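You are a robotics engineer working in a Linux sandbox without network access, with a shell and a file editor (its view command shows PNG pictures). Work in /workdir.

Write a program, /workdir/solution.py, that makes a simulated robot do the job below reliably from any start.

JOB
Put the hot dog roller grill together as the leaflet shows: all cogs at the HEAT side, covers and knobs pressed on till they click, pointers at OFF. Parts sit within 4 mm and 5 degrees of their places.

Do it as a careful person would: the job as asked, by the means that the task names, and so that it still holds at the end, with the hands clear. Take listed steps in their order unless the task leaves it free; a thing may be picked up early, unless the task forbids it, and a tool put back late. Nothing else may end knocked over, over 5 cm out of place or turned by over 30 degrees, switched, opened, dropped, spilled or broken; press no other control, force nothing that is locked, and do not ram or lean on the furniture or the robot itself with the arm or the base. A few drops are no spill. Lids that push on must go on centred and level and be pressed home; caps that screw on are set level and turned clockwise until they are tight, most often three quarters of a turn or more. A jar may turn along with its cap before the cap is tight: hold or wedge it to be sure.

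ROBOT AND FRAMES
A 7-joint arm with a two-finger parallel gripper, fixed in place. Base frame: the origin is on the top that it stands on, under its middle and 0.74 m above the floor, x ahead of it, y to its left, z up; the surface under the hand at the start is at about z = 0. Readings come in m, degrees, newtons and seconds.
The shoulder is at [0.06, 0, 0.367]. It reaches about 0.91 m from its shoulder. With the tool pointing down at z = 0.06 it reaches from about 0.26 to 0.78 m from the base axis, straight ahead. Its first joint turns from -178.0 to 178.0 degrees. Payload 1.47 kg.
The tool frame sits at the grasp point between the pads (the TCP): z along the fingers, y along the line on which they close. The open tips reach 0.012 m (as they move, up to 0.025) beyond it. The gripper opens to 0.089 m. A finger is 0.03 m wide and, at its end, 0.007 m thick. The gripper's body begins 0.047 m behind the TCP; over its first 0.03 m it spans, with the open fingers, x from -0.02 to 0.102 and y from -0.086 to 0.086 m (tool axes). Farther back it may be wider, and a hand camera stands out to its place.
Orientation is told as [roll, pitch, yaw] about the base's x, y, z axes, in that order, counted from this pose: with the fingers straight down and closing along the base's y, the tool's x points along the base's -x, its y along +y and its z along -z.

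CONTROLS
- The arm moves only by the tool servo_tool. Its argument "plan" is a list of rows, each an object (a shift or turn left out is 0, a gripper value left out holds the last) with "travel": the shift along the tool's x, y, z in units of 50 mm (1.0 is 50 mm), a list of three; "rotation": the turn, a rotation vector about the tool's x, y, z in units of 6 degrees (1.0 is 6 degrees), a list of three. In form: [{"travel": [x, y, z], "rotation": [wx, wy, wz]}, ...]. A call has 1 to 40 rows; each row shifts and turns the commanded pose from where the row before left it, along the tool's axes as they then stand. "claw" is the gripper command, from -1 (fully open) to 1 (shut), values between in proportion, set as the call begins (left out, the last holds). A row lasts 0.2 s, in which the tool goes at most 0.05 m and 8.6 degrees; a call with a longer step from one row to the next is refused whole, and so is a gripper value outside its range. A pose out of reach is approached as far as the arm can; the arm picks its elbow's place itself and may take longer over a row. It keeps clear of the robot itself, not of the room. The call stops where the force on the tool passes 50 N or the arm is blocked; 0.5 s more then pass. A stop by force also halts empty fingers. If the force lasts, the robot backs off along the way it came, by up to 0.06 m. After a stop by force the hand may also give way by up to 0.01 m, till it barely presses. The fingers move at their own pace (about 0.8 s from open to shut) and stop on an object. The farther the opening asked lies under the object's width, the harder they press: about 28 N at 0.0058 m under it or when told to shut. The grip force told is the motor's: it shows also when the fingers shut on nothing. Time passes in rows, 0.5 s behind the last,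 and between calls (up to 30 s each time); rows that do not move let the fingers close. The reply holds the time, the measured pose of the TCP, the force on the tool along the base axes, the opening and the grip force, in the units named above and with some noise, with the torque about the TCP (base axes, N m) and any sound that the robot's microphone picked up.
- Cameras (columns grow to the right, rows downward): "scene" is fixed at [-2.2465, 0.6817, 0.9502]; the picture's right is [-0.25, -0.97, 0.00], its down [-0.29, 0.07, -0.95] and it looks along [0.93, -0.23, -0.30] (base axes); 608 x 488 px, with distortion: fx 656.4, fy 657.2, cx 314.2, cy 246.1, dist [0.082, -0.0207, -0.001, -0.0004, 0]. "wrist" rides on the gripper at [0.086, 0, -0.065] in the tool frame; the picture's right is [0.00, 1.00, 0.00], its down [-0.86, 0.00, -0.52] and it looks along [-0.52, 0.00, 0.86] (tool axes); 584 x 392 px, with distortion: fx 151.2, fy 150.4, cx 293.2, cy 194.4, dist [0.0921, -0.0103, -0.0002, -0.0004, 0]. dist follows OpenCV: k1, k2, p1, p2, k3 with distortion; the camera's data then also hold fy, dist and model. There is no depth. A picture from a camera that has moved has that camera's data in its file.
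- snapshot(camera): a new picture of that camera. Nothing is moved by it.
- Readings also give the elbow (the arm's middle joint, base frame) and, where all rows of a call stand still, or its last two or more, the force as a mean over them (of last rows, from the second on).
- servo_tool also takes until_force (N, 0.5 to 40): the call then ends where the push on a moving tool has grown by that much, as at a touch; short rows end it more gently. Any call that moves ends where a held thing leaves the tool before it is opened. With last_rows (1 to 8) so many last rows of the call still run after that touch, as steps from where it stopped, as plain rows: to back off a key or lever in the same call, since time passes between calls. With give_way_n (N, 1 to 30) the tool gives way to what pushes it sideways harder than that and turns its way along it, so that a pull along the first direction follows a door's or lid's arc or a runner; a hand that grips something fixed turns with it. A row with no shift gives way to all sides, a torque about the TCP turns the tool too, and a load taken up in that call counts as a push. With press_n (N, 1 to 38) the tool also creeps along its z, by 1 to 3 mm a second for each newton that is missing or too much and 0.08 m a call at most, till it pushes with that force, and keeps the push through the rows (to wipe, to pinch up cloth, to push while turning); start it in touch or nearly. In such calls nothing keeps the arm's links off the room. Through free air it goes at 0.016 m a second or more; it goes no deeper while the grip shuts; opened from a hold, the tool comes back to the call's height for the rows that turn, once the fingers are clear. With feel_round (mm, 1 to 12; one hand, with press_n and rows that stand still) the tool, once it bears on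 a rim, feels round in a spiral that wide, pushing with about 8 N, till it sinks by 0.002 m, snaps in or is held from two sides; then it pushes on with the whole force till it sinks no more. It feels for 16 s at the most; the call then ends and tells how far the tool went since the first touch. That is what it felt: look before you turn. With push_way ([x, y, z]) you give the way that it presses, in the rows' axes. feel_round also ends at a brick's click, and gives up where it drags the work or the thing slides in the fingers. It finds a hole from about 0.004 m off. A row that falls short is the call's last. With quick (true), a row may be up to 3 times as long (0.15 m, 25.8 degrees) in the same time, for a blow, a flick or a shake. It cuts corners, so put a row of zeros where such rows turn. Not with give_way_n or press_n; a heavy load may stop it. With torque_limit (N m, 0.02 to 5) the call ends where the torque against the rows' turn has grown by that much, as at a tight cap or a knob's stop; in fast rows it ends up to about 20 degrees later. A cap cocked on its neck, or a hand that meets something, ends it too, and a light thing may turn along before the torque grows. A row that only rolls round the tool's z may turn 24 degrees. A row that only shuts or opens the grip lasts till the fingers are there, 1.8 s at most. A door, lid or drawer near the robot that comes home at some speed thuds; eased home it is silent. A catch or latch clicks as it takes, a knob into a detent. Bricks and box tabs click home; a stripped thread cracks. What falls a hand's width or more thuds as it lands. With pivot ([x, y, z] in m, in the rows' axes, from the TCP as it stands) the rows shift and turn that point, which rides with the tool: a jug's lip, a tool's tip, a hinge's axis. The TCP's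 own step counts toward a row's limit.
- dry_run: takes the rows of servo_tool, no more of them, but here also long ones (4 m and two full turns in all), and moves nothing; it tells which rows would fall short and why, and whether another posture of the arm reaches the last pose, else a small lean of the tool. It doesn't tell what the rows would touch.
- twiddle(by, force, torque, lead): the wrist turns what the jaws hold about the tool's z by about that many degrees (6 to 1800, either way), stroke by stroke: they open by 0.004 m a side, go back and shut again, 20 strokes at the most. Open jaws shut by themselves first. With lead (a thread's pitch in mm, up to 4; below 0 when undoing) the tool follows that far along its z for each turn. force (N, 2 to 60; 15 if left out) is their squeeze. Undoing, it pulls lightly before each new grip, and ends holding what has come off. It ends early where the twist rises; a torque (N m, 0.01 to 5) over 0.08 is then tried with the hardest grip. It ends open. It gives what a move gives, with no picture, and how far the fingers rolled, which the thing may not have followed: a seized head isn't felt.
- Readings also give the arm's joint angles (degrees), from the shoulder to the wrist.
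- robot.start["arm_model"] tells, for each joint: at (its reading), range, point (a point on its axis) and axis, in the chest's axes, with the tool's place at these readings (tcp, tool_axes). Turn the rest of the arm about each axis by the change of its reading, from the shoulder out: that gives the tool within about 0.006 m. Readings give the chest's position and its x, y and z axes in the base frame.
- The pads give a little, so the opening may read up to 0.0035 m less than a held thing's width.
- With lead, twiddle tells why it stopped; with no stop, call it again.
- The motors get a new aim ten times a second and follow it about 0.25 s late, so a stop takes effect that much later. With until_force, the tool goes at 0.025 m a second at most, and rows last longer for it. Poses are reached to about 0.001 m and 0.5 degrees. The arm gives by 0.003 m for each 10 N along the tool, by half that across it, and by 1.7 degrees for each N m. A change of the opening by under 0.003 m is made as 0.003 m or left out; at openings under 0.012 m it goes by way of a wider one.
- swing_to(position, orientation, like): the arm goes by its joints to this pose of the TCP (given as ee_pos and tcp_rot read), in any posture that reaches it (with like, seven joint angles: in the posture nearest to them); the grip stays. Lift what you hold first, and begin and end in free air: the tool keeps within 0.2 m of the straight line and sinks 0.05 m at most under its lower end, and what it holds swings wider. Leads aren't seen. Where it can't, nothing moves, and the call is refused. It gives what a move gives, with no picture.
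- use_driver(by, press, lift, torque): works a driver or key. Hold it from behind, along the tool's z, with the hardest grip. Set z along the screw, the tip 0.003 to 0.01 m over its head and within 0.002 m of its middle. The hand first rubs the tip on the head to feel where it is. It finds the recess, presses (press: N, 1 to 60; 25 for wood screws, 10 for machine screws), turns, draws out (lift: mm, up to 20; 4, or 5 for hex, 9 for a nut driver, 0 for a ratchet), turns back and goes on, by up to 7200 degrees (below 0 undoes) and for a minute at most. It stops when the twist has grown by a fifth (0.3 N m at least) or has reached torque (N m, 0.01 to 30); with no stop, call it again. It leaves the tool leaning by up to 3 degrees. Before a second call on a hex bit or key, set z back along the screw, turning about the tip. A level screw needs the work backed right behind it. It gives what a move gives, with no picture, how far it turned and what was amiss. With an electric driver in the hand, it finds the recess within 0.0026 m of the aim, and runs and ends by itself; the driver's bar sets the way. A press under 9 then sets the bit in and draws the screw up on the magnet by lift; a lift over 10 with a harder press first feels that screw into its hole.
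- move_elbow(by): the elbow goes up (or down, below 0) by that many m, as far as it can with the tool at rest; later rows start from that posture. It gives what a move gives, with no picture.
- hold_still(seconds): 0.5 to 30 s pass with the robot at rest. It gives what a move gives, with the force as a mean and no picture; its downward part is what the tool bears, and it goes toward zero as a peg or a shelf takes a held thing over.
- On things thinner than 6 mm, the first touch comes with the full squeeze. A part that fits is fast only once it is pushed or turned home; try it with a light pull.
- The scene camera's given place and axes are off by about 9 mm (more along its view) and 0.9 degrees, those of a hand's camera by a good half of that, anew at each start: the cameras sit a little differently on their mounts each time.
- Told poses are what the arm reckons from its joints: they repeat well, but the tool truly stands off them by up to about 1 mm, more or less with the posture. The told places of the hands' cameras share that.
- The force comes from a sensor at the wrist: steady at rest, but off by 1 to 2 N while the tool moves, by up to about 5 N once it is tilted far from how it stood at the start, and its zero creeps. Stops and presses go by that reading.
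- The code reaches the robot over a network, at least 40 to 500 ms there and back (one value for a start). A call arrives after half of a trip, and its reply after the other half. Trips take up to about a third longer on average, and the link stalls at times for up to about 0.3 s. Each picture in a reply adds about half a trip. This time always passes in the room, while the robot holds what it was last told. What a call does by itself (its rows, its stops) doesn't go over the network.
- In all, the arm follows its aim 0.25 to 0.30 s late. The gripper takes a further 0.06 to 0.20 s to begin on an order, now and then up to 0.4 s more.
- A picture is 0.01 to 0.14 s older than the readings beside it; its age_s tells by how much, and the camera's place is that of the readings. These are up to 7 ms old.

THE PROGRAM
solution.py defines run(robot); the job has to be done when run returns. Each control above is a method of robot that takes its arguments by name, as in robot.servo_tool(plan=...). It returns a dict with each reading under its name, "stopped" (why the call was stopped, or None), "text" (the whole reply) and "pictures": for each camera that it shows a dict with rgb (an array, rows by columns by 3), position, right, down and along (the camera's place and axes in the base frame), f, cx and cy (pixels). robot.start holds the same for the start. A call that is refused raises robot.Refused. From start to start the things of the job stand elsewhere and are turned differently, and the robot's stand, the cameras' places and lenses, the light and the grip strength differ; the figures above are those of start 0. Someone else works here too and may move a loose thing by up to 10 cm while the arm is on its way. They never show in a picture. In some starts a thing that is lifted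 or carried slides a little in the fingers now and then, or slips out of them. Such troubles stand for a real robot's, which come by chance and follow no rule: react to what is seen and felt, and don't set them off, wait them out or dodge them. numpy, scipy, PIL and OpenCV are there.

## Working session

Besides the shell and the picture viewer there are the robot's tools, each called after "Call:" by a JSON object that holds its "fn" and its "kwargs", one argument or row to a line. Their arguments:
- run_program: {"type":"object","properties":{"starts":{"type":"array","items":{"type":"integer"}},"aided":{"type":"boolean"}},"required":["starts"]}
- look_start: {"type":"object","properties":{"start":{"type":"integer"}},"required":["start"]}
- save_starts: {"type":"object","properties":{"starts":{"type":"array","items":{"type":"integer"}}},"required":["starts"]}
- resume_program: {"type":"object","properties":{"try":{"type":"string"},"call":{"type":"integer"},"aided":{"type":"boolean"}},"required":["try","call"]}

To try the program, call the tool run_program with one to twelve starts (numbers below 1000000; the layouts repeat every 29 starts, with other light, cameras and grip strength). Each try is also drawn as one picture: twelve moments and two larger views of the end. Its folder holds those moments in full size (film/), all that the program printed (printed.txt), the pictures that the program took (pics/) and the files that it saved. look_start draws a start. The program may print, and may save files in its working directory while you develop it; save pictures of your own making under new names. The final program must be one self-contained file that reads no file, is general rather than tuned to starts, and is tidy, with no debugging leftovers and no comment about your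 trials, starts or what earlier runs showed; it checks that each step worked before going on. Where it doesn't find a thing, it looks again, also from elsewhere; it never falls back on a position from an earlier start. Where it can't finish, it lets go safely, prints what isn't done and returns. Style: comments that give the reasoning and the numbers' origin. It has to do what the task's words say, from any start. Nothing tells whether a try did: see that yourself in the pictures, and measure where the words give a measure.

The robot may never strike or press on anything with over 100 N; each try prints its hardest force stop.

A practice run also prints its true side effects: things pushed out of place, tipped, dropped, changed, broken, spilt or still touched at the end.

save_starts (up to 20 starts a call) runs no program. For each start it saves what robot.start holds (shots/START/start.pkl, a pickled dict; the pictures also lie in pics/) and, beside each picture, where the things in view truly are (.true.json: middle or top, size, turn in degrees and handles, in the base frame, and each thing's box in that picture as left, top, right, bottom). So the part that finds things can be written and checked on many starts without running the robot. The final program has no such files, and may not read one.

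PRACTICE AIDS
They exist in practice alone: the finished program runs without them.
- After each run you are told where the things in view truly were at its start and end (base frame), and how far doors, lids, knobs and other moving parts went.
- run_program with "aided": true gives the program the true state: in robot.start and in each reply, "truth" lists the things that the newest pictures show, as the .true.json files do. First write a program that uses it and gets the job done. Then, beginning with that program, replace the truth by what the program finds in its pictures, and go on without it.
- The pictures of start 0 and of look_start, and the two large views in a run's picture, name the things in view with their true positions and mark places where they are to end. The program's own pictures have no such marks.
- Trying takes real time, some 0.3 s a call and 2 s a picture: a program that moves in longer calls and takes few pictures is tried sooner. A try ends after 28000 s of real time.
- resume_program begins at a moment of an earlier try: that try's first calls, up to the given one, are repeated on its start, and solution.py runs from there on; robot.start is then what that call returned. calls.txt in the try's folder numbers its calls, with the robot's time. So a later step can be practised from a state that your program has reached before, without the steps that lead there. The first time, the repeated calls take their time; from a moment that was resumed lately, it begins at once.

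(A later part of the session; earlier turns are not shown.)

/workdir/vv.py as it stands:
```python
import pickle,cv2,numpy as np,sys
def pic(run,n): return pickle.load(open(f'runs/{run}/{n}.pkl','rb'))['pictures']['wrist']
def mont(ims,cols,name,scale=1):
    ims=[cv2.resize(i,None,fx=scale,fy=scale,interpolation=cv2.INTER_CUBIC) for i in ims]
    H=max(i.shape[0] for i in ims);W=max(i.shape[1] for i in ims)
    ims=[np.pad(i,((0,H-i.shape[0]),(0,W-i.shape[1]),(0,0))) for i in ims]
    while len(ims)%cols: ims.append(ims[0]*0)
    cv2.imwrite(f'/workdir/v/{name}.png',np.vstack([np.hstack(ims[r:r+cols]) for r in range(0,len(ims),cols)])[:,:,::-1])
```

```bash
cd /workdir && ls && wc -l src/*.py && cat src/a_geom.py src/b_view.py
```

```text
ba0.py
base0.py
base1.py
cal2.pkl
cal2b.pkl
dbg.py
e1.py
e2.py
geo.py
h2.npy
k0.py
kin0.py
lib.py
m2.py
meas.py
pics
pp.sh
runs
shots
solution.py
src
start0
t1.py
t2.py
t3.py
t4.py
t5.py
t6.py
t7.py
tab.py
v
vv.py
   78 src/a_geom.py
  274 src/b_view.py
  207 src/c_models.py
  144 src/d_arm.py
  703 total
import itertools

import cv2
import numpy as np
from scipy.ndimage import gaussian_filter1d, map_coordinates
from scipy.spatial.transform import Rotation

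MM = 0.001


# ---------------------------------------------------------------- frames

def frame(x=0.0, y=0.0, z=0.0, yaw=0.0):
    """A 4 x 4 pose: a shift (m) and a turn about z (degrees)."""
    return nudge([x, y, z, 0, 0, np.radians(yaw)])


def nudge(v):
    """A 4 x 4 pose from a shift (m) and a rotation vector (rad)."""
    T = np.eye(4)
    T[:3, :3] = Rotation.from_rotvec(v[3:]).as_matrix()
    T[:3, 3] = v[:3]
    return T


def tilt(about_x=0.0, about_y=0.0):
    return nudge([0, 0, 0, np.radians(about_x), np.radians(about_y), 0])


def apply(T, points):
    return np.asarray(points, float) @ T[:3, :3].T + T[:3, 3]


inv = np.linalg.inv


def wrap(degrees):
    return (degrees + 180) % 360 - 180


def heading(v):
    return np.degrees(np.arctan2(v[1], v[0]))


def apart(A, B):
    """Distance (m) and angle (degrees) between two poses."""
    turn = Rotation.from_matrix(A[:3, :3].T @ B[:3, :3]).magnitude()
    return np.linalg.norm(A[:3, 3] - B[:3, 3]), np.degrees(turn)


def box(xs, ys, zs):
    """Lower and upper corner (m) of a box whose ranges are given in mm."""
    return np.sort(np.array([xs, ys, zs], float).T, axis=0) * MM


def corners(b):
    return np.array(list(itertools.product(*b.T)))


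def filled(b, spacing):
    """A grid of points through a box, its faces included."""
    return np.array(list(itertools.product(
        *[np.linspace(lo, hi, int((hi - lo) / spacing) + 2) for lo, hi in b.T])))


def ring(radius, z, x=0.0, y=0.0, n=32):
    """Corners (m) of a level circle given in mm, counter-clockwise from above."""
    a = np.arange(n) * 2 * np.pi / n
    return np.c_[x + radius * np.cos(a), y + radius * np.sin(a), np.full(n, z)] * MM


def crosses(start, ends, b):
    """Which lines from start to ends pass through the box b."""
    d = ends - start
    d = np.where(np.abs(d) < 1e-9, 1e-9, d)
    t0, t1 = (b[0] - start) / d, (b[1] - start) / d
    enter, leave = np.minimum(t0, t1).max(-1), np.maximum(t0, t1).min(-1)
    return (enter < leave) & (enter < 1) & (leave > 0)


# ---------------------------------------------------------------- pictures

def hand_boxes(gap):
    """Boxes (tool frame) that hold all of the hand that the wrist camera can see."""
    half = gap / 2 / MM
    parts = [box((-40, 30), (-90, 90), (-200, -40))]
    for s in (-1, 1):
        parts.append(box((-18, 18), (s * (half - 1.5), s * (half + 15)), (-45, 28)))
        parts.append(box((-15, 15), (s * (half - 1.5), s * (half + 45)), (-60, -12)))
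    return parts


class View:
    """A wrist picture with its lens, and the hand's state when it was taken."""

    def __init__(self, picture, tool, gap, mount):
        self.rgb = picture['rgb'].astype(np.float32)
        axes = np.array([picture['right'], picture['down'], picture['along']], float).T
        self.told = np.eye(4)
        self.told[:3, :3] = Rotation.from_matrix(axes).as_matrix()
        self.told[:3, 3] = picture['position']
        self.focal = np.array([picture['f'], picture['fy']])
        self.centre = np.array([picture['cx'], picture['cy']])
        self.dist = picture['dist']
        self.tool, self.gap = tool, gap
        self.mount = mount      # the mount's error; all views share this one array
        r, g, b = self.rgb.transpose(2, 0, 1)
        # Red paint is dark in green; black plastic is dark in red; steel and black
        # have none of the warmth of the table or the paint.
        self.channels = {'green': g, 'red': r, 'warmth': r - b}

    @property
    def eye(self):
        return self.told @ self.mount

    def lens(self, q):
        """Pixels of points in the camera's frame; far off the picture if out of view."""
        depth = np.maximum(q[..., 2], 1e-4)
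        x, y = q[..., 0] / depth, q[..., 1] / depth
        r2 = x * x + y * y
        k1, k2, p1, p2 = self.dist[:4]
        g = 1 + k1 * r2 + k2 * r2 * r2
        uv = np.stack([x * g + 2 * p1 * x * y + p2 * (r2 + 2 * x * x),
                       y * g + p1 * (r2 + 2 * y * y) + 2 * p2 * x * y], -1)
        return np.where(r2[..., None] < 5, uv * self.focal + self.centre, -1000.0)

    def pixels(self, points):
        return self.lens(apply(inv(self.eye), points))

    def read(self, channel, points):
        uv = self.pixels(points)
        return map_coordinates(self.channels[channel], [uv[..., 1], uv[..., 0]], order=1)

    def sees(self, points, screens=(), margin=3):
        """Which points are in the picture and behind neither the hand nor a (pose, box)."""
        uv = self.pixels(points)
        size = np.array(self.rgb.shape[1::-1])
        seen = ((uv > margin) & (uv < size - 1 - margin)).all(-1)
        for T, b in [(self.tool, b) for b in hand_boxes(self.gap)] + list(screens):
            back = inv(T)
            seen &= ~crosses(apply(back, self.eye[:3, 3]), apply(back, points), b)
        return seen


def outline(points, to_camera):
    """The silhouette of a convex solid, as edges with the solid on their dark side."""
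    q = apply(to_camera, points)
    flat = (q[:, :2] / np.maximum(q[:, 2:], 1e-3)).astype(np.float32)
    return loop(points[cv2.convexHull(flat, clockwise=True, returnPoints=False)[:, 0]])


def loop(points):
    return np.stack([points, np.roll(points, -1, 0)], 1)


def edge_points(edges, spacing):
    """Evenly spread points on edges (n x 2 x 3), and the edges' directions there."""
    along = edges[:, 1] - edges[:, 0]
    length = np.linalg.norm(along, axis=1)
    ends = np.cumsum(length)
    s = np.arange(spacing / 2, ends[-1], spacing)
    i = np.searchsorted(ends, s)
    way = along[i] / length[i, None]
    return edges[i, 1] - way * (ends[i] - s)[:, None], way


def visible_edges(view, model, pose, screens):
    """For each group of a model's edges its channel, the points that the view shows
    (in the model's frame) and their normals in the picture, from dark to light.

    A model maps the pose in the camera's frame to groups of (channel, edges,
    spacing of the points, boxes of its own that can hide them).
    """
    M = inv(view.eye) @ pose
    for channel, edges, spacing, own in model(M):
        P, way = edge_points(edges, spacing)
        keep = view.sees(apply(pose, P), [(pose, b) for b in own] + list(screens))
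        if keep.any():
            P, way = P[keep], way[keep]
            along = view.lens(apply(M, P + 1e-5 * way)) - view.lens(apply(M, P))
            yield channel, P, along[:, ::-1] * [-1, 1] / np.linalg.norm(along, axis=1)[:, None]


def find_edges(view, channel, uv, normal, reach):
    """For each pixel the offset along its normal to the next step from dark to light."""
    s = np.arange(-reach - 2, reach + 2.01, 0.5)
    side = normal[:, ::-1] * [1, -1]
    at = (uv[:, None, None] + s[:, None, None] * normal[:, None, None]
          + np.array([-1, 0, 1])[:, None] * side[:, None, None])
    profile = map_coordinates(view.channels[channel], [at[..., 1], at[..., 0]],
                              order=1, mode='nearest').mean(-1)
    slope = 2 * gaussian_filter1d(profile, 1.3, axis=1, order=1, mode='nearest')
    peak = (slope >= np.roll(slope, 1, 1)) & (slope > np.roll(slope, -1, 1)) & (abs(s) <= reach)
    merit = np.where(peak, np.sqrt(np.maximum(slope, 0)) * np.exp(-(s / reach) ** 2), 0)
    k = np.clip(merit.argmax(1), 1, len(s) - 2)
    rows = np.arange(len(k))
    a, b, c = slope[rows, k - 1], slope[rows, k], slope[rows, k + 1]
    offset = s[k] + 0.25 * (a - c) / np.minimum(a - 2 * b + c, -1e-6)
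    # Grain makes slopes of about 2 levels a pixel; from 15 on an edge counts in full.
    weight = np.clip((b - 3) / 12, 0, 1) * (merit.max(1) > 0)
    return np.where(weight > 0, offset, 0), weight


def measure(view, model, pose, reach, screens):
    """Edge offsets (px) of a model in a view, their weights, and their derivatives
    by a nudge of the thing (6) and of the camera's mount (6)."""
    M = inv(view.eye) @ pose
    out = [np.zeros((0, 14))]
    for channel, P, normal in visible_edges(view, model, pose, screens):
        Q = apply(M, P)
        uv = view.lens(Q)
        offset, weight = find_edges(view, channel, uv, normal, reach)
        J = np.stack([((view.lens(Q + e) - uv) * normal).sum(1)
                      for e in 1e-5 * np.eye(3)], -1) / 1e-5
        own = J @ M[:3, :3]
        out.append(np.c_[offset, weight, own, np.cross(P, own), -J, -np.cross(Q, J)])
    return np.vstack(out)


def fit(views, model, pose, spread, reaches=(3, 2, 1.5), screens=(), calibrate=False):
    """Settle a model on the edges in some views.

    spread tells how far the pose may be off along and about its own axes (mm,
    degrees; 0 holds it fixed). With calibrate the camera's mount is fitted too.
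    Returns the pose and the share of the visible edges that lie where they should.
    """
    sigma = np.r_[spread, [10, 10, 10, 1, 1, 1] if calibrate else np.zeros(6)]
    sigma = sigma * np.tile(np.repeat([MM, np.radians(1)], 3), 2)
    moved = np.zeros(12)        # in units of sigma
    for reach in reaches:
        m = np.vstack([measure(v, model, pose, reach, screens) for v in views])
        if len(m) < 12:
            return pose, 0.0
        offset, weight, A = m[:, 0], m[:, 1], m[:, 2:] * sigma
        step = np.zeros(12)
        for scale in np.geomspace(reach / 2, 0.5, 6):
            # Neighbouring points share their errors, so each counts as if 1 px unsure.
            w = weight / (1 + ((offset - A @ step) / scale) ** 2)
            step = np.linalg.solve(A.T @ (A * w[:, None]) + np.eye(12),
                                   A.T @ (w * offset) - moved)
        moved += step
        pose = pose @ nudge((step * sigma)[:6])
        if calibrate:
            views[0].mount[:] = views[0].mount @ nudge((step * sigma)[6:])
    return pose, np.mean((weight > 0.1) & (abs(offset - A @ step) < 0.9))


def search(view, model, pose, ranges, screens=()):
    """The pose on a grid round the given one whose edges match the picture best.

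    ranges maps an axis of the pose (0 to 5) to (reach, step) in mm or degrees.
    """
    steps = [np.arange(-ranges[k][0], ranges[k][0] + 1e-6, ranges[k][1]) if k in ranges
             else [0.0] for k in range(6)]
    grid = np.array(list(itertools.product(*steps)))
    turns = Rotation.from_rotvec(grid[:, 3:], degrees=True).as_matrix()
    M = inv(view.eye) @ pose
    score = np.zeros(len(grid))
    for channel, P, normal in visible_edges(view, model, pose, screens):
        P, normal = P[::2], normal[::2]
        soft = cv2.GaussianBlur(view.channels[channel], (0, 0), 1.3)
        slopes = np.dstack(np.gradient(soft)[::-1])
        uv = view.lens(apply(M, P @ turns.transpose(0, 2, 1) + grid[:, None, :3] * MM))
        uv = uv.astype(np.float32)
        slope = cv2.remap(slopes, uv[..., 0], uv[..., 1], cv2.INTER_LINEAR)
        score += np.sqrt(np.clip((slope * normal).sum(-1) - 1, 0, 16)).sum(1)
    best = grid[score.argmax()]
    return pose @ nudge(np.r_[best[:3] * MM, np.radians(best[3:])])


# ---------------------------------------------------------------- maps of the table

def ramp(value, zero, one):
    return np.clip((value - zero) / (one - zero), 0, 1)


def hues(view):
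    """Log ratios red to green and green to blue; shade and exposure leave them alone."""
    logs = np.log(cv2.GaussianBlur(view.rgb, (0, 0), 0.7) + 8)
    return logs[..., 0] - logs[..., 1], logs[..., 1] - logs[..., 2]


def table_hue(views):
    """The hue of the table in this light: that of the yellowest fifth of the pixels."""
    a, b = np.hstack([np.reshape(hues(v), (2, -1)) for v in views])
    yellow = b - abs(a - 0.15)
    most = yellow > np.percentile(yellow, 80)
    return np.median(a[most]), np.median(b[most])


class Ground:
    """A square map of a level plane, merged from views. Each cell tells from 0 to 1
    how solid (unlike the table), red and dark it looks, and whether any view shows
    bare table there."""

    def __init__(self, views, hue, middle, half, z=0.014, cell=0.004, screens=()):
        s = np.arange(-half, half, cell)
        self.cell, self.origin = cell, np.asarray(middle[:2]) - half
        x, y = np.meshgrid(middle[0] + s, middle[1] + s, indexing='ij')
        self.points = np.dstack([x, y, np.full_like(x, z)])
        self.bare = np.zeros(x.shape, bool)
        total, sums = np.zeros(x.shape), np.zeros((3,) + x.shape)
        for view in views:
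            uv = view.pixels(self.points).astype(np.float32)
            seen = uv[..., 0] > 0
            seen[seen] = view.sees(self.points[seen], screens)
            classes = cv2.remap(self.classify(view, hue), uv[..., 0], uv[..., 1],
                                cv2.INTER_LINEAR).transpose(2, 0, 1)
            self.bare |= seen & (classes[0] < 0.3)
            # Near views are the sharpest and the least slanted.
            weight = seen / np.linalg.norm(self.points - view.eye[:3, 3], axis=-1) ** 8
            total += weight
            sums += weight * classes
        self.seen = total > 0
        self.solid, self.red, self.dark = sums / np.maximum(total, 1e-9)

    @staticmethod
    def classify(view, hue):
        # Grey things lie about 0.42 under the table in green to blue, the paint more
        # than 0.6 over it in red to green. Shadows keep 40 % of the table's brightness.
        a, b = hues(view)
        yellow = ramp(b - hue[1], -0.3, -0.15) * ramp(a - hue[0], 0.45, 0.25)
        bright = view.channels['red'] / np.average(view.channels['red'], weights=yellow + 1e-6)
        return np.dstack([1 - yellow * ramp(bright, 0.22, 0.35), ramp(a - hue[0], 0.25, 0.6),
                          ramp(bright, 0.6, 0.35)]).astype(np.float32)

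    def read(self, layer, points):
        cells = (np.asarray(points)[..., :2] - self.origin) / self.cell
        return map_coordinates(layer, np.moveaxis(cells, -1, 0), order=1, mode='nearest')

    def match(self, layer, length, width, yaws, count):
        """The best places (x, y, yaw) for a rectangle (m) that is filled in a layer,
        with that layer empty round it."""
        n = int((np.hypot(length, width) / 2 + 0.025) / self.cell)
        offsets = np.dstack([*np.mgrid[-n:n + 1, -n:n + 1], np.zeros((2 * n + 1,) * 2)]) * self.cell

        def outside(points, T):
            return (abs(apply(inv(T), points)[..., :2]) - [length / 2, width / 2]).max(-1)

        layer = np.where(self.seen, layer, 0.3).astype(np.float32)
        scores = []
        for yaw in yaws:
            d = outside(offsets, frame(yaw=yaw))
            core, band = 1.0 * (d < -0.003), 1.0 * ((d > 0.005) & (d < 0.018))
            scores.append(cv2.filter2D(layer, -1, core / core.sum() - band / band.sum()))
        best, which = np.max(scores, 0), np.argmax(scores, 0)
        places = []
        while len(places) < count and best.max() > 0.15:
            at = np.unravel_index(best.argmax(), best.shape)
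            places.append((*self.points[at][:2], yaws[which[at]]))
            best[outside(self.points, frame(*places[-1][:2], 0, places[-1][2])) < 0.01] = 0
        return places
```

```bash
cd /workdir && cat src/c_models.py
```

```text
# ---------------------------------------------------------------- the grill
# Its frame: on the table under its middle, x toward SPEED, y toward the rear.
# All sizes (mm) were measured in calibrated pictures from the wrist camera.

GRILL_WALLS = [box((s * 105, s * 134), (-73, 133), (0, 99)) for s in (-1, 1)]
GRILL_BODY = box((-135, 135), (-134, 134), (0, 50))


def grill_edges(to_camera):
    """Borders of the red paint, which lies to the left of each edge."""
    x, y, _ = inv(to_camera)[:3, 3] / MM
    edges = [[(-100, -77, 50.4), (100, -77, 50.4)],         # the cream panel
             [(126, -130.9, 50.4), (-126, -130.9, 50.4)]]
    if y < 125:                                             # the floor's rear edge
        edges.append([(100, 133.2, 48.7), (-100, 133.2, 48.7)])
    for s in (-1, 1):
        side = [[(128, -80, 50.4), (128, -128, 50.4)]]      # the panel's end
        # steel beside red on the wall's top, between the slots
        side += [[(120.3, k + 9, 100.2), (120.3, k - 9, 100.2)] for k in (-24, 12, 48, 84)]
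        if s * x < 125:                                     # outer edges, as outlines only
            side += [[(134.3, -130, 48.7), (134.3, -80, 48.7)],
                     [(134.6, -70, 100.2), (134.6, 130, 100.2)]]
        edges += list((np.array(side) * [s, 1, 1])[:, ::s])
    return [('green', np.array(edges, float) * MM, 3 * MM, GRILL_WALLS)]


# ---------------------------------------------------------------- the parts
# A part's frame has its origin in the middle of its underside (a roller's on its
# axis) and x along its length (a knob's along its pointer, a roller's away from its cog).

DOWN = np.diag([-1.0, 1.0, -1.0, 1.0])      # the tool at orientation [0, 0, 0]
TIP = 0.025         # the tips' reach beyond the TCP at openings of up to 40 mm


def pinch(x, y, z, pitch):
    """The tool with its tips at a point (mm), closing along y, its camera toward -x.
    A pitch (degrees) above 0 raises the camera."""
    return frame(x * MM, y * MM, z * MM) @ tilt(about_y=pitch) @ frame(z=TIP) @ DOWN


def corner_drop(pitch):
    """How much lower (mm) a pitch brings the corner of a 30 mm wide finger."""
    return 15 * abs(np.sin(np.radians(pitch)))


def along_x(radius, x0, x1):
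    """Corners of a cylinder (mm) round the x axis."""
    return np.vstack([ring(radius, x, n=24) for x in (x0, x1)])[:, [2, 0, 1]]


class Part:
    """What all kinds of parts share. Each kind gives:
    size        its footprint (m), and bulk, a box round it;
    rest        the height of its origin where it lies loose;
    width       what the fingers hold, and opening, how far they open for it;
    grasps()    (tool pose in its frame, cost, whether it can be put in like that);
    likenesses  turns after which it looks the same;
    edges(M)    its model for fit().
    """
    rest = 0.0
    black = False
    likenesses = [np.eye(4)]

    def layer(self, ground):
        return ground.solid * (ground.dark if self.black else 1 - ground.red)

    def guesses(self, pose, view):
        """Full poses for a footprint that was found on a map."""
        return [pose]


class Pan(Part):
    name = 'drip pan'
    size, bulk = (0.16, 0.16), box((-80, 80), (-80, 80), (0, 18))
    yaws = np.arange(0, 90, 5)
    width, opening = 0.003, 0.024
    likenesses = [frame(yaw=a) for a in (0, 90, 180, 270)]
    # The outside of the wall mirrors its surroundings, so the rim makes the outline.
    rim = np.vstack([ring(9, 18, 71 * sx, 71 * sy, n=16)[4 * k + np.arange(5) - 16]
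                     for k, (sx, sy) in enumerate([(1, 1), (-1, 1), (-1, -1), (1, -1)])])

    def edges(self, to_camera):
        return [('warmth', loop(self.rim), 3 * MM, [])]

    def grasps(self):
        # By the middle of a wall, with the tips just higher than the 4 mm guides.
        return [(like @ frame(0, 0.0785, 0, spin) @ pinch(0, 0, 5.5 + corner_drop(pitch), pitch),
                 abs(pitch) / 10, True)
                for like in self.likenesses for spin in (0, 180) for pitch in (0, -12, 12)]


class Roller(Part):
    name = 'roller'
    size, bulk = (0.2, 0.023), box((-119, 119), (-13, 13), (-13, 13))
    yaws = np.arange(0, 180, 4)
    rest = 0.02             # 14 mm on the table, 24 mm in the cradle
    width, opening = 0.023, 0.036
    likenesses = [tilt(about_x=a) for a in range(-24, 25, 6)]
    barrel, cog = along_x(11.5, -90, 100), along_x(15.3, -101, -90)
    axles = [along_x(4, 100, 118.6), along_x(4, -118.6, -101)]
    barrel_box, cog_box = box((-89, 99), (-10, 10), (-10, 10)), box((-103, -88), (-13, 13), (-13, 13))

    def edges(self, to_camera):
        groups = [('warmth', outline(self.barrel, to_camera), 3 * MM, [self.cog_box]),
                  ('red', outline(self.cog, to_camera), 1.5 * MM, [self.barrel_box])]
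        roots = [box((-103, 102), (-11, 11), (-11, 11))]
        return groups + [('warmth', outline(a, to_camera), 1.5 * MM, roots) for a in self.axles]

    def layer(self, ground):
        return super().layer(ground) * (1 - 0.5 * ground.dark)

    def guesses(self, pose, view):
        """The cog is at the darker end."""
        ends = [view.read('red', apply(pose, ring(4, 10, x, n=8))).mean() for x in (-95, 95)]
        return [pose @ frame(yaw=a) for a in ((0, 180) if ends[0] < ends[1] else (180, 0))]

    def grasps(self):
        # 22 mm off the middle, which brings the axle's end into the camera's view.
        return [(frame(yaw=spin) @ tilt(about_x=roll) @ pinch(-22, 0, -6, pitch),
                 abs(pitch) / 8 + abs(roll) / 12, True)
                for spin in (0, 180) for roll in (0, -6, 6, -12, 12) for pitch in (0, 12, 24)]


class Cover(Part):
    name = 'bearing cover'
    size, bulk = (0.208, 0.03), box((-104, 104), (-15, 15), (0, 16))
    yaws = np.arange(0, 180, 4)
    black = True
    width, opening = 0.03, 0.044
    likenesses = [np.eye(4), frame(yaw=180)]
    holes = np.vstack([loop(ring(4.4, 16, x, n=16)) for x in (-92, 92)])

    def edges(self, to_camera):
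        return [('red', outline(corners(self.bulk), to_camera), 3 * MM, []),
                ('red', self.holes, 3 * MM, [])]

    def grasps(self):
        # The tips stay 5 mm over its underside, clear of the cogs. Held near an end or
        # with leaning pads it can only be brought nearer, to be taken anew.
        out = []
        for like, pitch in itertools.product(self.likenesses, (0, 10, 20, 30)):
            if pitch < 30:
                out.append((like @ pinch(-14, 0, 5 + corner_drop(pitch), pitch), pitch / 10, True))
            out += [(like @ pinch(x, 0, 2 + corner_drop(pitch), pitch), abs(x) / 40, False)
                    for x in (-50, 0, 50)]
        for like, roll, x in itertools.product(self.likenesses, (-24, -14, 14, 24), (-50, 0, 50)):
            lift = 0.002 + self.opening / 2 * abs(np.sin(np.radians(roll)))
            out.append((like @ frame(z=lift) @ tilt(about_x=roll) @ pinch(x, 0, 0, 0),
                        abs(roll) / 4 + abs(x) / 40, False))
        return out


class Knob(Part):
    name = 'control knob'
    size, bulk = (0.028, 0.028), box((-16, 16), (-16, 16), (0, 20))
    yaws = np.array([0])
    black = True
    width, opening = 0.03, 0.044
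    body = np.vstack([ring(15.5, 0), ring(13.7, 20)])
    # The pointer is lighter than what is round it, so its edges run clockwise.
    pointer = loop(np.array([(0, 1.6, 20), (13, 1.6, 20), (13, -1.6, 20), (0, -1.6, 20)]) * MM)

    def edges(self, to_camera):
        return [('red', outline(self.body, to_camera), 2 * MM, []),
                ('red', self.pointer, 2 * MM, [])]

    def guesses(self, pose, view):
        """The pointer lies along the lightest ray on the top."""
        rays = np.array([ring(r, 20, n=72) for r in (5, 7, 9, 11)])
        return [pose @ frame(yaw=5 * view.read('red', apply(pose, rays)).mean(0).argmax())]

    def layer(self, ground):
        """Dark patches that are no longer than a knob seen at a slant."""
        dark = ground.dark.astype(np.float32)
        n = int(0.07 / ground.cell)
        y, x = np.mgrid[-n:n + 1, -n:n + 1] / n
        lines = [(abs(x * np.sin(a) - y * np.cos(a)) < 0.6 / n) & (np.hypot(x, y) < 0.5)
                 for a in np.arange(12) * np.pi / 12]
        long = [cv2.morphologyEx(dark, cv2.MORPH_OPEN, k.astype(np.uint8)) for k in lines]
        return dark - np.max(long, 0)

    def grasps(self):
        return [(frame(yaw=spin) @ pinch(0, 0, 2.5 + corner_drop(pitch), pitch), abs(pitch) / 12, True)
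                for spin in range(0, 360, 15) for pitch in (0, -6, -12, -16, -20, 10, 20, 30)]


PAN, ROLLER, COVER, KNOB = Pan(), Roller(), Cover(), Knob()


def detect(kind, views, ground, screens=()):
    """Poses of the parts of a kind that lie on a map, the best fit first."""
    found = []
    for x, y, yaw in ground.match(kind.layer(ground), *kind.size, kind.yaws, 12):
        pose = frame(x, y, kind.rest, yaw)
        marks = apply(pose, filled(kind.bulk, 0.02))
        near = sorted((v for v in views if v.sees(marks, screens).mean() > 0.55),
                      key=lambda v: np.linalg.norm(v.eye[:3, 3] - pose[:3, 3]))[:3]
        if not near:
            continue
        pose = search(near[0], kind.edges, pose, {0: (8, 2), 1: (6, 2), 5: (3, 1.5)}, screens)
        spread = (5, 5, 8 if kind.rest else 0, 0, 0, 5)
        fits = [fit(near, kind.edges, guess, spread, screens=screens)
                for guess in kind.guesses(pose, near[0])]
        found.append(max(fits, key=lambda f: f[1]))
    return sorted(found, key=lambda f: -f[1])
```

```bash
cd /workdir && cat src/d_arm.py dbg.py lib.py
```

```text
# ---------------------------------------------------------------- the arm

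SHOULDER = np.array([0.06, 0.0])
OPEN = 0.0888


class Trouble(Exception):
    """A step did not go as planned; the caller looks again and retries."""


def polar(T):
    """Distance (m) and bearing (degrees) of a pose from the shoulder's upright."""
    v = T[:2, 3] - SHOULDER
    return np.linalg.norm(v), heading(v)


def shifted(T, by):
    """A pose shifted along the base's axes."""
    return frame(*by) @ T


def raised(T, dz):
    return shifted(T, (0, 0, dz))


def hand_pose(r, bearing, z, roll=0.0, lean=0.0):
    """Fingers down, leaning outward; at roll 0 the camera is on the outer side."""
    return (frame(*SHOULDER, z, bearing) @ frame(r) @ tilt(about_y=-lean)
            @ frame(yaw=180 - roll) @ DOWN)


def unroll(T):
    """Split a tool pose into its lean (a level rotation vector) and the wrist's roll."""
    axis = np.cross([0, 0, -1.0], T[:3, 2])
    lean = axis / max(np.linalg.norm(axis), 1e-9) * np.arccos(np.clip(-T[2, 2], -1, 1))
    camera = Rotation.from_rotvec(-lean).apply(T[:3, 0])
    return lean, wrap(polar(T)[1] - heading(camera))


def between(A, B, t):
    """The pose a share t of the way from A to B round the shoulder. The wrist's roll
    is blended as a joint angle, so it never passes its stop at 180 degrees."""
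    a, b = [np.r_[polar(T), T[2, 3], unroll(T)[1],
                  frame(yaw=-polar(T)[1])[:3, :3] @ unroll(T)[0]] for T in (A, B)]
    r, bearing, z, roll, *lean = a + t * (b - a)
    return (frame(*SHOULDER, z, bearing) @ nudge([r, 0, 0, *lean])
            @ frame(yaw=180 - roll) @ DOWN)


class Kinematics:
    """The arm's joints, from robot.start['arm_model']."""

    def __init__(self, start):
        model = start['arm_model']
        chest = np.eye(4)
        chest[:3, :3], chest[:3, 3] = np.transpose(start['chest axes']), start['chest position']
        self.at, self.range = np.array(model['at']), np.array(model['range'])
        self.points = apply(chest, model['point'])
        self.axes = np.array(model['axis']) @ chest[:3, :3].T
        self.axes /= np.linalg.norm(self.axes, axis=1)[:, None]
        tool = np.eye(4)
        tool[:3, :3], tool[:3, 3] = np.transpose(model['tool_axes']), model['tcp']
        self.tool = chest @ tool

    def forward(self, q):
        """The tool's pose, and each joint's point and axis."""
        turns = Rotation.from_rotvec(self.axes * (q - self.at)[:, None], degrees=True)
        T, points, axes = np.eye(4), [], []
        for R, point, axis in zip(turns.as_matrix(), self.points, self.axes):
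            points.append(apply(T, point))
            axes.append(T[:3, :3] @ axis)
            joint = np.eye(4)
            joint[:3, :3], joint[:3, 3] = R, point - R @ point
            T = T @ joint
        return T @ self.tool, np.array(points), np.array(axes)

    def posture(self, T):
        """Joint angles for a tool pose with the elbow up, or None if there are none."""
        q = np.array([polar(T)[1], 10, 0, 120, 0, 40, unroll(T)[1]])
        for _ in range(30):
            now, points, axes = self.forward(q)
            error = np.r_[T[:3, 3] - now[:3, 3],
                          0.3 * Rotation.from_matrix(T[:3, :3] @ now[:3, :3].T).as_rotvec()]
            if np.linalg.norm(error) < 0.5 * MM:
                return q
            J = np.vstack([np.cross(axes, now[:3, 3] - points).T, 0.3 * axes.T])
            J[:, 2] = 0     # the upper arm does not roll: that keeps the elbow up
            step = np.degrees(J.T @ np.linalg.solve(J @ J.T + 1e-4 * np.eye(6), error))
            q = np.clip(q + step * min(1, 20 / abs(step).max()),
                        self.range[:, 0] + 3, self.range[:, 1] - 3)
        return None


class Arm:
    """The robot's controls in terms of 4 x 4 poses, with each move checked."""

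    def __init__(self, robot):
        self.robot, self.state = robot, robot.start
        self.kinematics = Kinematics(robot.start)
        self.mount = np.eye(4)

    @property
    def tool(self):
        T = np.eye(4)
        T[:3, :3] = Rotation.from_euler('xyz', self.state['tcp_rot'], degrees=True).as_matrix()
        T[:3, 3] = self.state['ee_pos']
        return T @ DOWN

    @property
    def gap(self):
        return self.state['finger_gap']

    def look(self):
        picture = self.robot.snapshot(camera='wrist')['pictures']['wrist']
        return View(picture, self.tool, self.gap, self.mount)

    def rows(self, target, step):
        """Servo rows for a straight move of step m a row, and two to come to rest."""
        start = self.tool
        distance, angle = apart(start, target)
        n = int(max(1, np.ceil(distance / step), np.ceil(angle / 7)))
        turn = Rotation.from_matrix(start[:3, :3].T @ target[:3, :3]).as_rotvec() / n
        shift = start[:3, :3].T @ (target[:3, 3] - start[:3, 3]) / n
        return [{'travel': (Rotation.from_rotvec(-k * turn).apply(shift) / 0.05).tolist(),
                 'rotation': (np.degrees(turn) / 6).tolist()}
                for k in range(n)] + [{'travel': [0, 0, 0]}] * 2

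    def servo(self, target, step=0.03, **options):
        step = max(step, apart(self.tool, target)[0] / 37)
        self.state = self.robot.servo_tool(plan=self.rows(target, step), **options)

    def fingers(self, gap):
        self.state = self.robot.servo_tool(plan=[{'travel': [0, 0, 0]}],
                                           claw=1 - 2 * gap / OPEN)

    def swing(self, target):
        q = self.kinematics.posture(target)
        if q is None:
            raise Trouble('a pose is out of reach')
        angles = Rotation.from_matrix((target @ DOWN)[:3, :3]).as_euler('xyz', degrees=True)
        self.state = self.robot.swing_to(position=target[:3, 3].tolist(),
                                         orientation=angles.tolist(), like=q.tolist())


# ==== development only
import pickle as _pk, time as _tm, builtins as _bi
_lines=[]
def print(*a): _lines.append(' '.join(str(x) for x in a))
def _f(v,n=1,s=1): return '['+' '.join(f'{x*s:.{n}f}' for x in v)+']'
class Rec:
    def __init__(s,r):
        s._r=r; s.start=r.start; s.Refused=r.Refused; s.log=[('start',{},r.start)]; s.truth=r.start.get('truth')
    def __getattr__(s,n):
        def f(**k):
            try: out=getattr(s._r,n)(**k)
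            except s.Refused as e:
                s.log.append((n,k,str(e))); print(f'  #{len(s.log)-1} {n} REFUSED',e); raise
            s.log.append((n,k,out))
            if out.get('truth'): s.truth=out['truth']
            kk=' '.join(f"{a[:5]}={len(b) if a=='plan' else (round(b,2) if isinstance(b,float) else b)}" for a,b in k.items() if a not in('position','orientation','like'))
            if n=='snapshot': print(f'  #{len(s.log)-1} snap')
            elif 'ee_pos' in out:
                known=('time_s','ee_pos','tcp_rot','force','moment','finger_gap','grasp_force','joint angles','elbow','chest position','chest axes','text','pictures','truth','stopped','mean force')
                st=(out['stopped'] or '').replace('the force on the tool changed by as much as was asked','TOUCH').split('; the commanded')[0]
                print(f'  #{len(s.log)-1} {n[:5]}',kk,'t%.0f'%out['time_s'],_f(out['ee_pos'],1,1000),_f(out['tcp_rot']),'F'+_f(out['force']),'M'+_f(out['moment'],2),'g%.1f'%(out['finger_gap']*1000),'q'+_f(out['joint angles'],0),st,{a:b for a,b in out.items() if a not in known and not a.startswith(('joints allow','stopped in'))} or '')
            else: print(f'  #{len(s.log)-1} {n}',out.get('text','')[:300])
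            return out
        return f
_run=run
def run(robot):
    r=Rec(robot)
    try: _run(r)
    finally:
        _pk.dump(r.log,open('log.pkl','wb'))
        print('cpu',_tm.process_time())
        open('trace.txt','w').write('\n'.join(_lines)+'\n')
import glob,pickle,sys,os
for _f in sorted(glob.glob('/workdir/src/[a-y]_*.py')): exec(compile(open(_f).read(),_f,'exec'))
from vv import mont
def toolpose(r):
    T=np.eye(4); T[:3,:3]=Rotation.from_euler('xyz',r['tcp_rot'],degrees=True).as_matrix()@np.diag([-1.,1,-1]); T[:3,3]=r['ee_pos']; return T
def oldview(run,n,mount):
    d=pickle.load(open(f'/workdir/runs/{run}/{n}.pkl','rb'))
    v=View(d['pictures']['wrist'],toolpose(d['last']),d['last']['finger_gap'],mount); v.info=d; return v
def draw(v,model,pose,screens=(),S=3,reach=2,im=None):
    if im is None: im=cv2.resize(v.rgb,None,fx=S,fy=S,interpolation=cv2.INTER_CUBIC).clip(0,255).astype(np.uint8)
    for ch,P,n in visible_edges(v,model,pose,screens):
        uv=v.pixels(apply(pose,P))
        o,w=find_edges(v,ch,uv,n,reach)
        for u,oo,ww in zip(uv,o,w):
            c=(0,0,255) if ww<0.15 else ((0,255,0) if abs(oo)<0.7 else (255,0,255))
            cv2.circle(im,tuple(((u+.5)*S*8-4).astype(int)),8,c,-1,cv2.LINE_AA,3)
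    return im
def ortho(v,T,O,ex,ey,w,h,res,step=10,lab=''):
    O=np.array(O,float); ex=np.array(ex,float); ey=np.array(ey,float)
    a=(np.arange(int(w/res))+.5)*res; b=(np.arange(int(h/res))+.5)*res
    u=v.pixels(apply(T,(O+a[None,:,None]*ex+b[:,None,None]*ey)*MM)).astype(np.float32)
    im=cv2.remap(v.rgb,u[...,0],u[...,1],cv2.INTER_CUBIC).clip(0,255).astype(np.uint8); ov=im.copy()
    a0=O@np.abs(ex); b0=O@np.abs(ey); sa=ex.sum(); sb=ey.sum()
    for t in range(-300,300,step):
        x=int((t-a0)*sa/res); y=int((t-b0)*sb/res)
        for I in (im,ov):
            if 0<=x<im.shape[1]: cv2.putText(I,str(t),(x+1,10),0,0.33,(0,255,255))
            if 0<=y<im.shape[0]: cv2.putText(I,str(t),(0,y-1),0,0.33,(0,255,255))
        if 0<=x<im.shape[1]: cv2.line(ov,(x,0),(x,9999),(0,255,255),1)
        if 0<=y<im.shape[0]: cv2.line(ov,(0,y),(9999,y),(0,255,255),1)
    im=cv2.addWeighted(im,0.75,ov,0.25,0); cv2.putText(im,lab,(30,28),0,0.5,(255,255,0))
    return im
def logviews(run,mount):
    L=pickle.load(open(glob.glob(f'/workdir/runs/{run}*/log.pkl')[0],'rb')); V={}; last=L[0][2]
    for i,(n,k,o) in enumerate(L):
        if isinstance(o,dict) and 'ee_pos' in o: last=o
        if n in('snapshot','start'):
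            V[i]=View(o['pictures']['wrist'],toolpose(last),last['finger_gap'],mount); V[i].truth=o.get('truth')
    return V
def u8(v): return v.rgb.astype(np.uint8)

def tpose(t):
    k={'drip pan':PAN,'roller':ROLLER,'bearing cover':COVER,'control knob':KNOB}.get(t['name'])
    return k,frame(*t['centre'][:2],t['centre'][2] if k is ROLLER else t['foot_top_z'][0],t['yaw']+(90 if k in(COVER,KNOB) else 0))
def gmap(g): return (np.dstack([g.solid*(1-0.6*g.dark),g.solid*(1-g.red)*(1-0.6*g.dark),g.solid*(1-g.red)])*np.where(g.seen,255,90)[...,None]).astype(np.uint8)[::-1,::-1]
```

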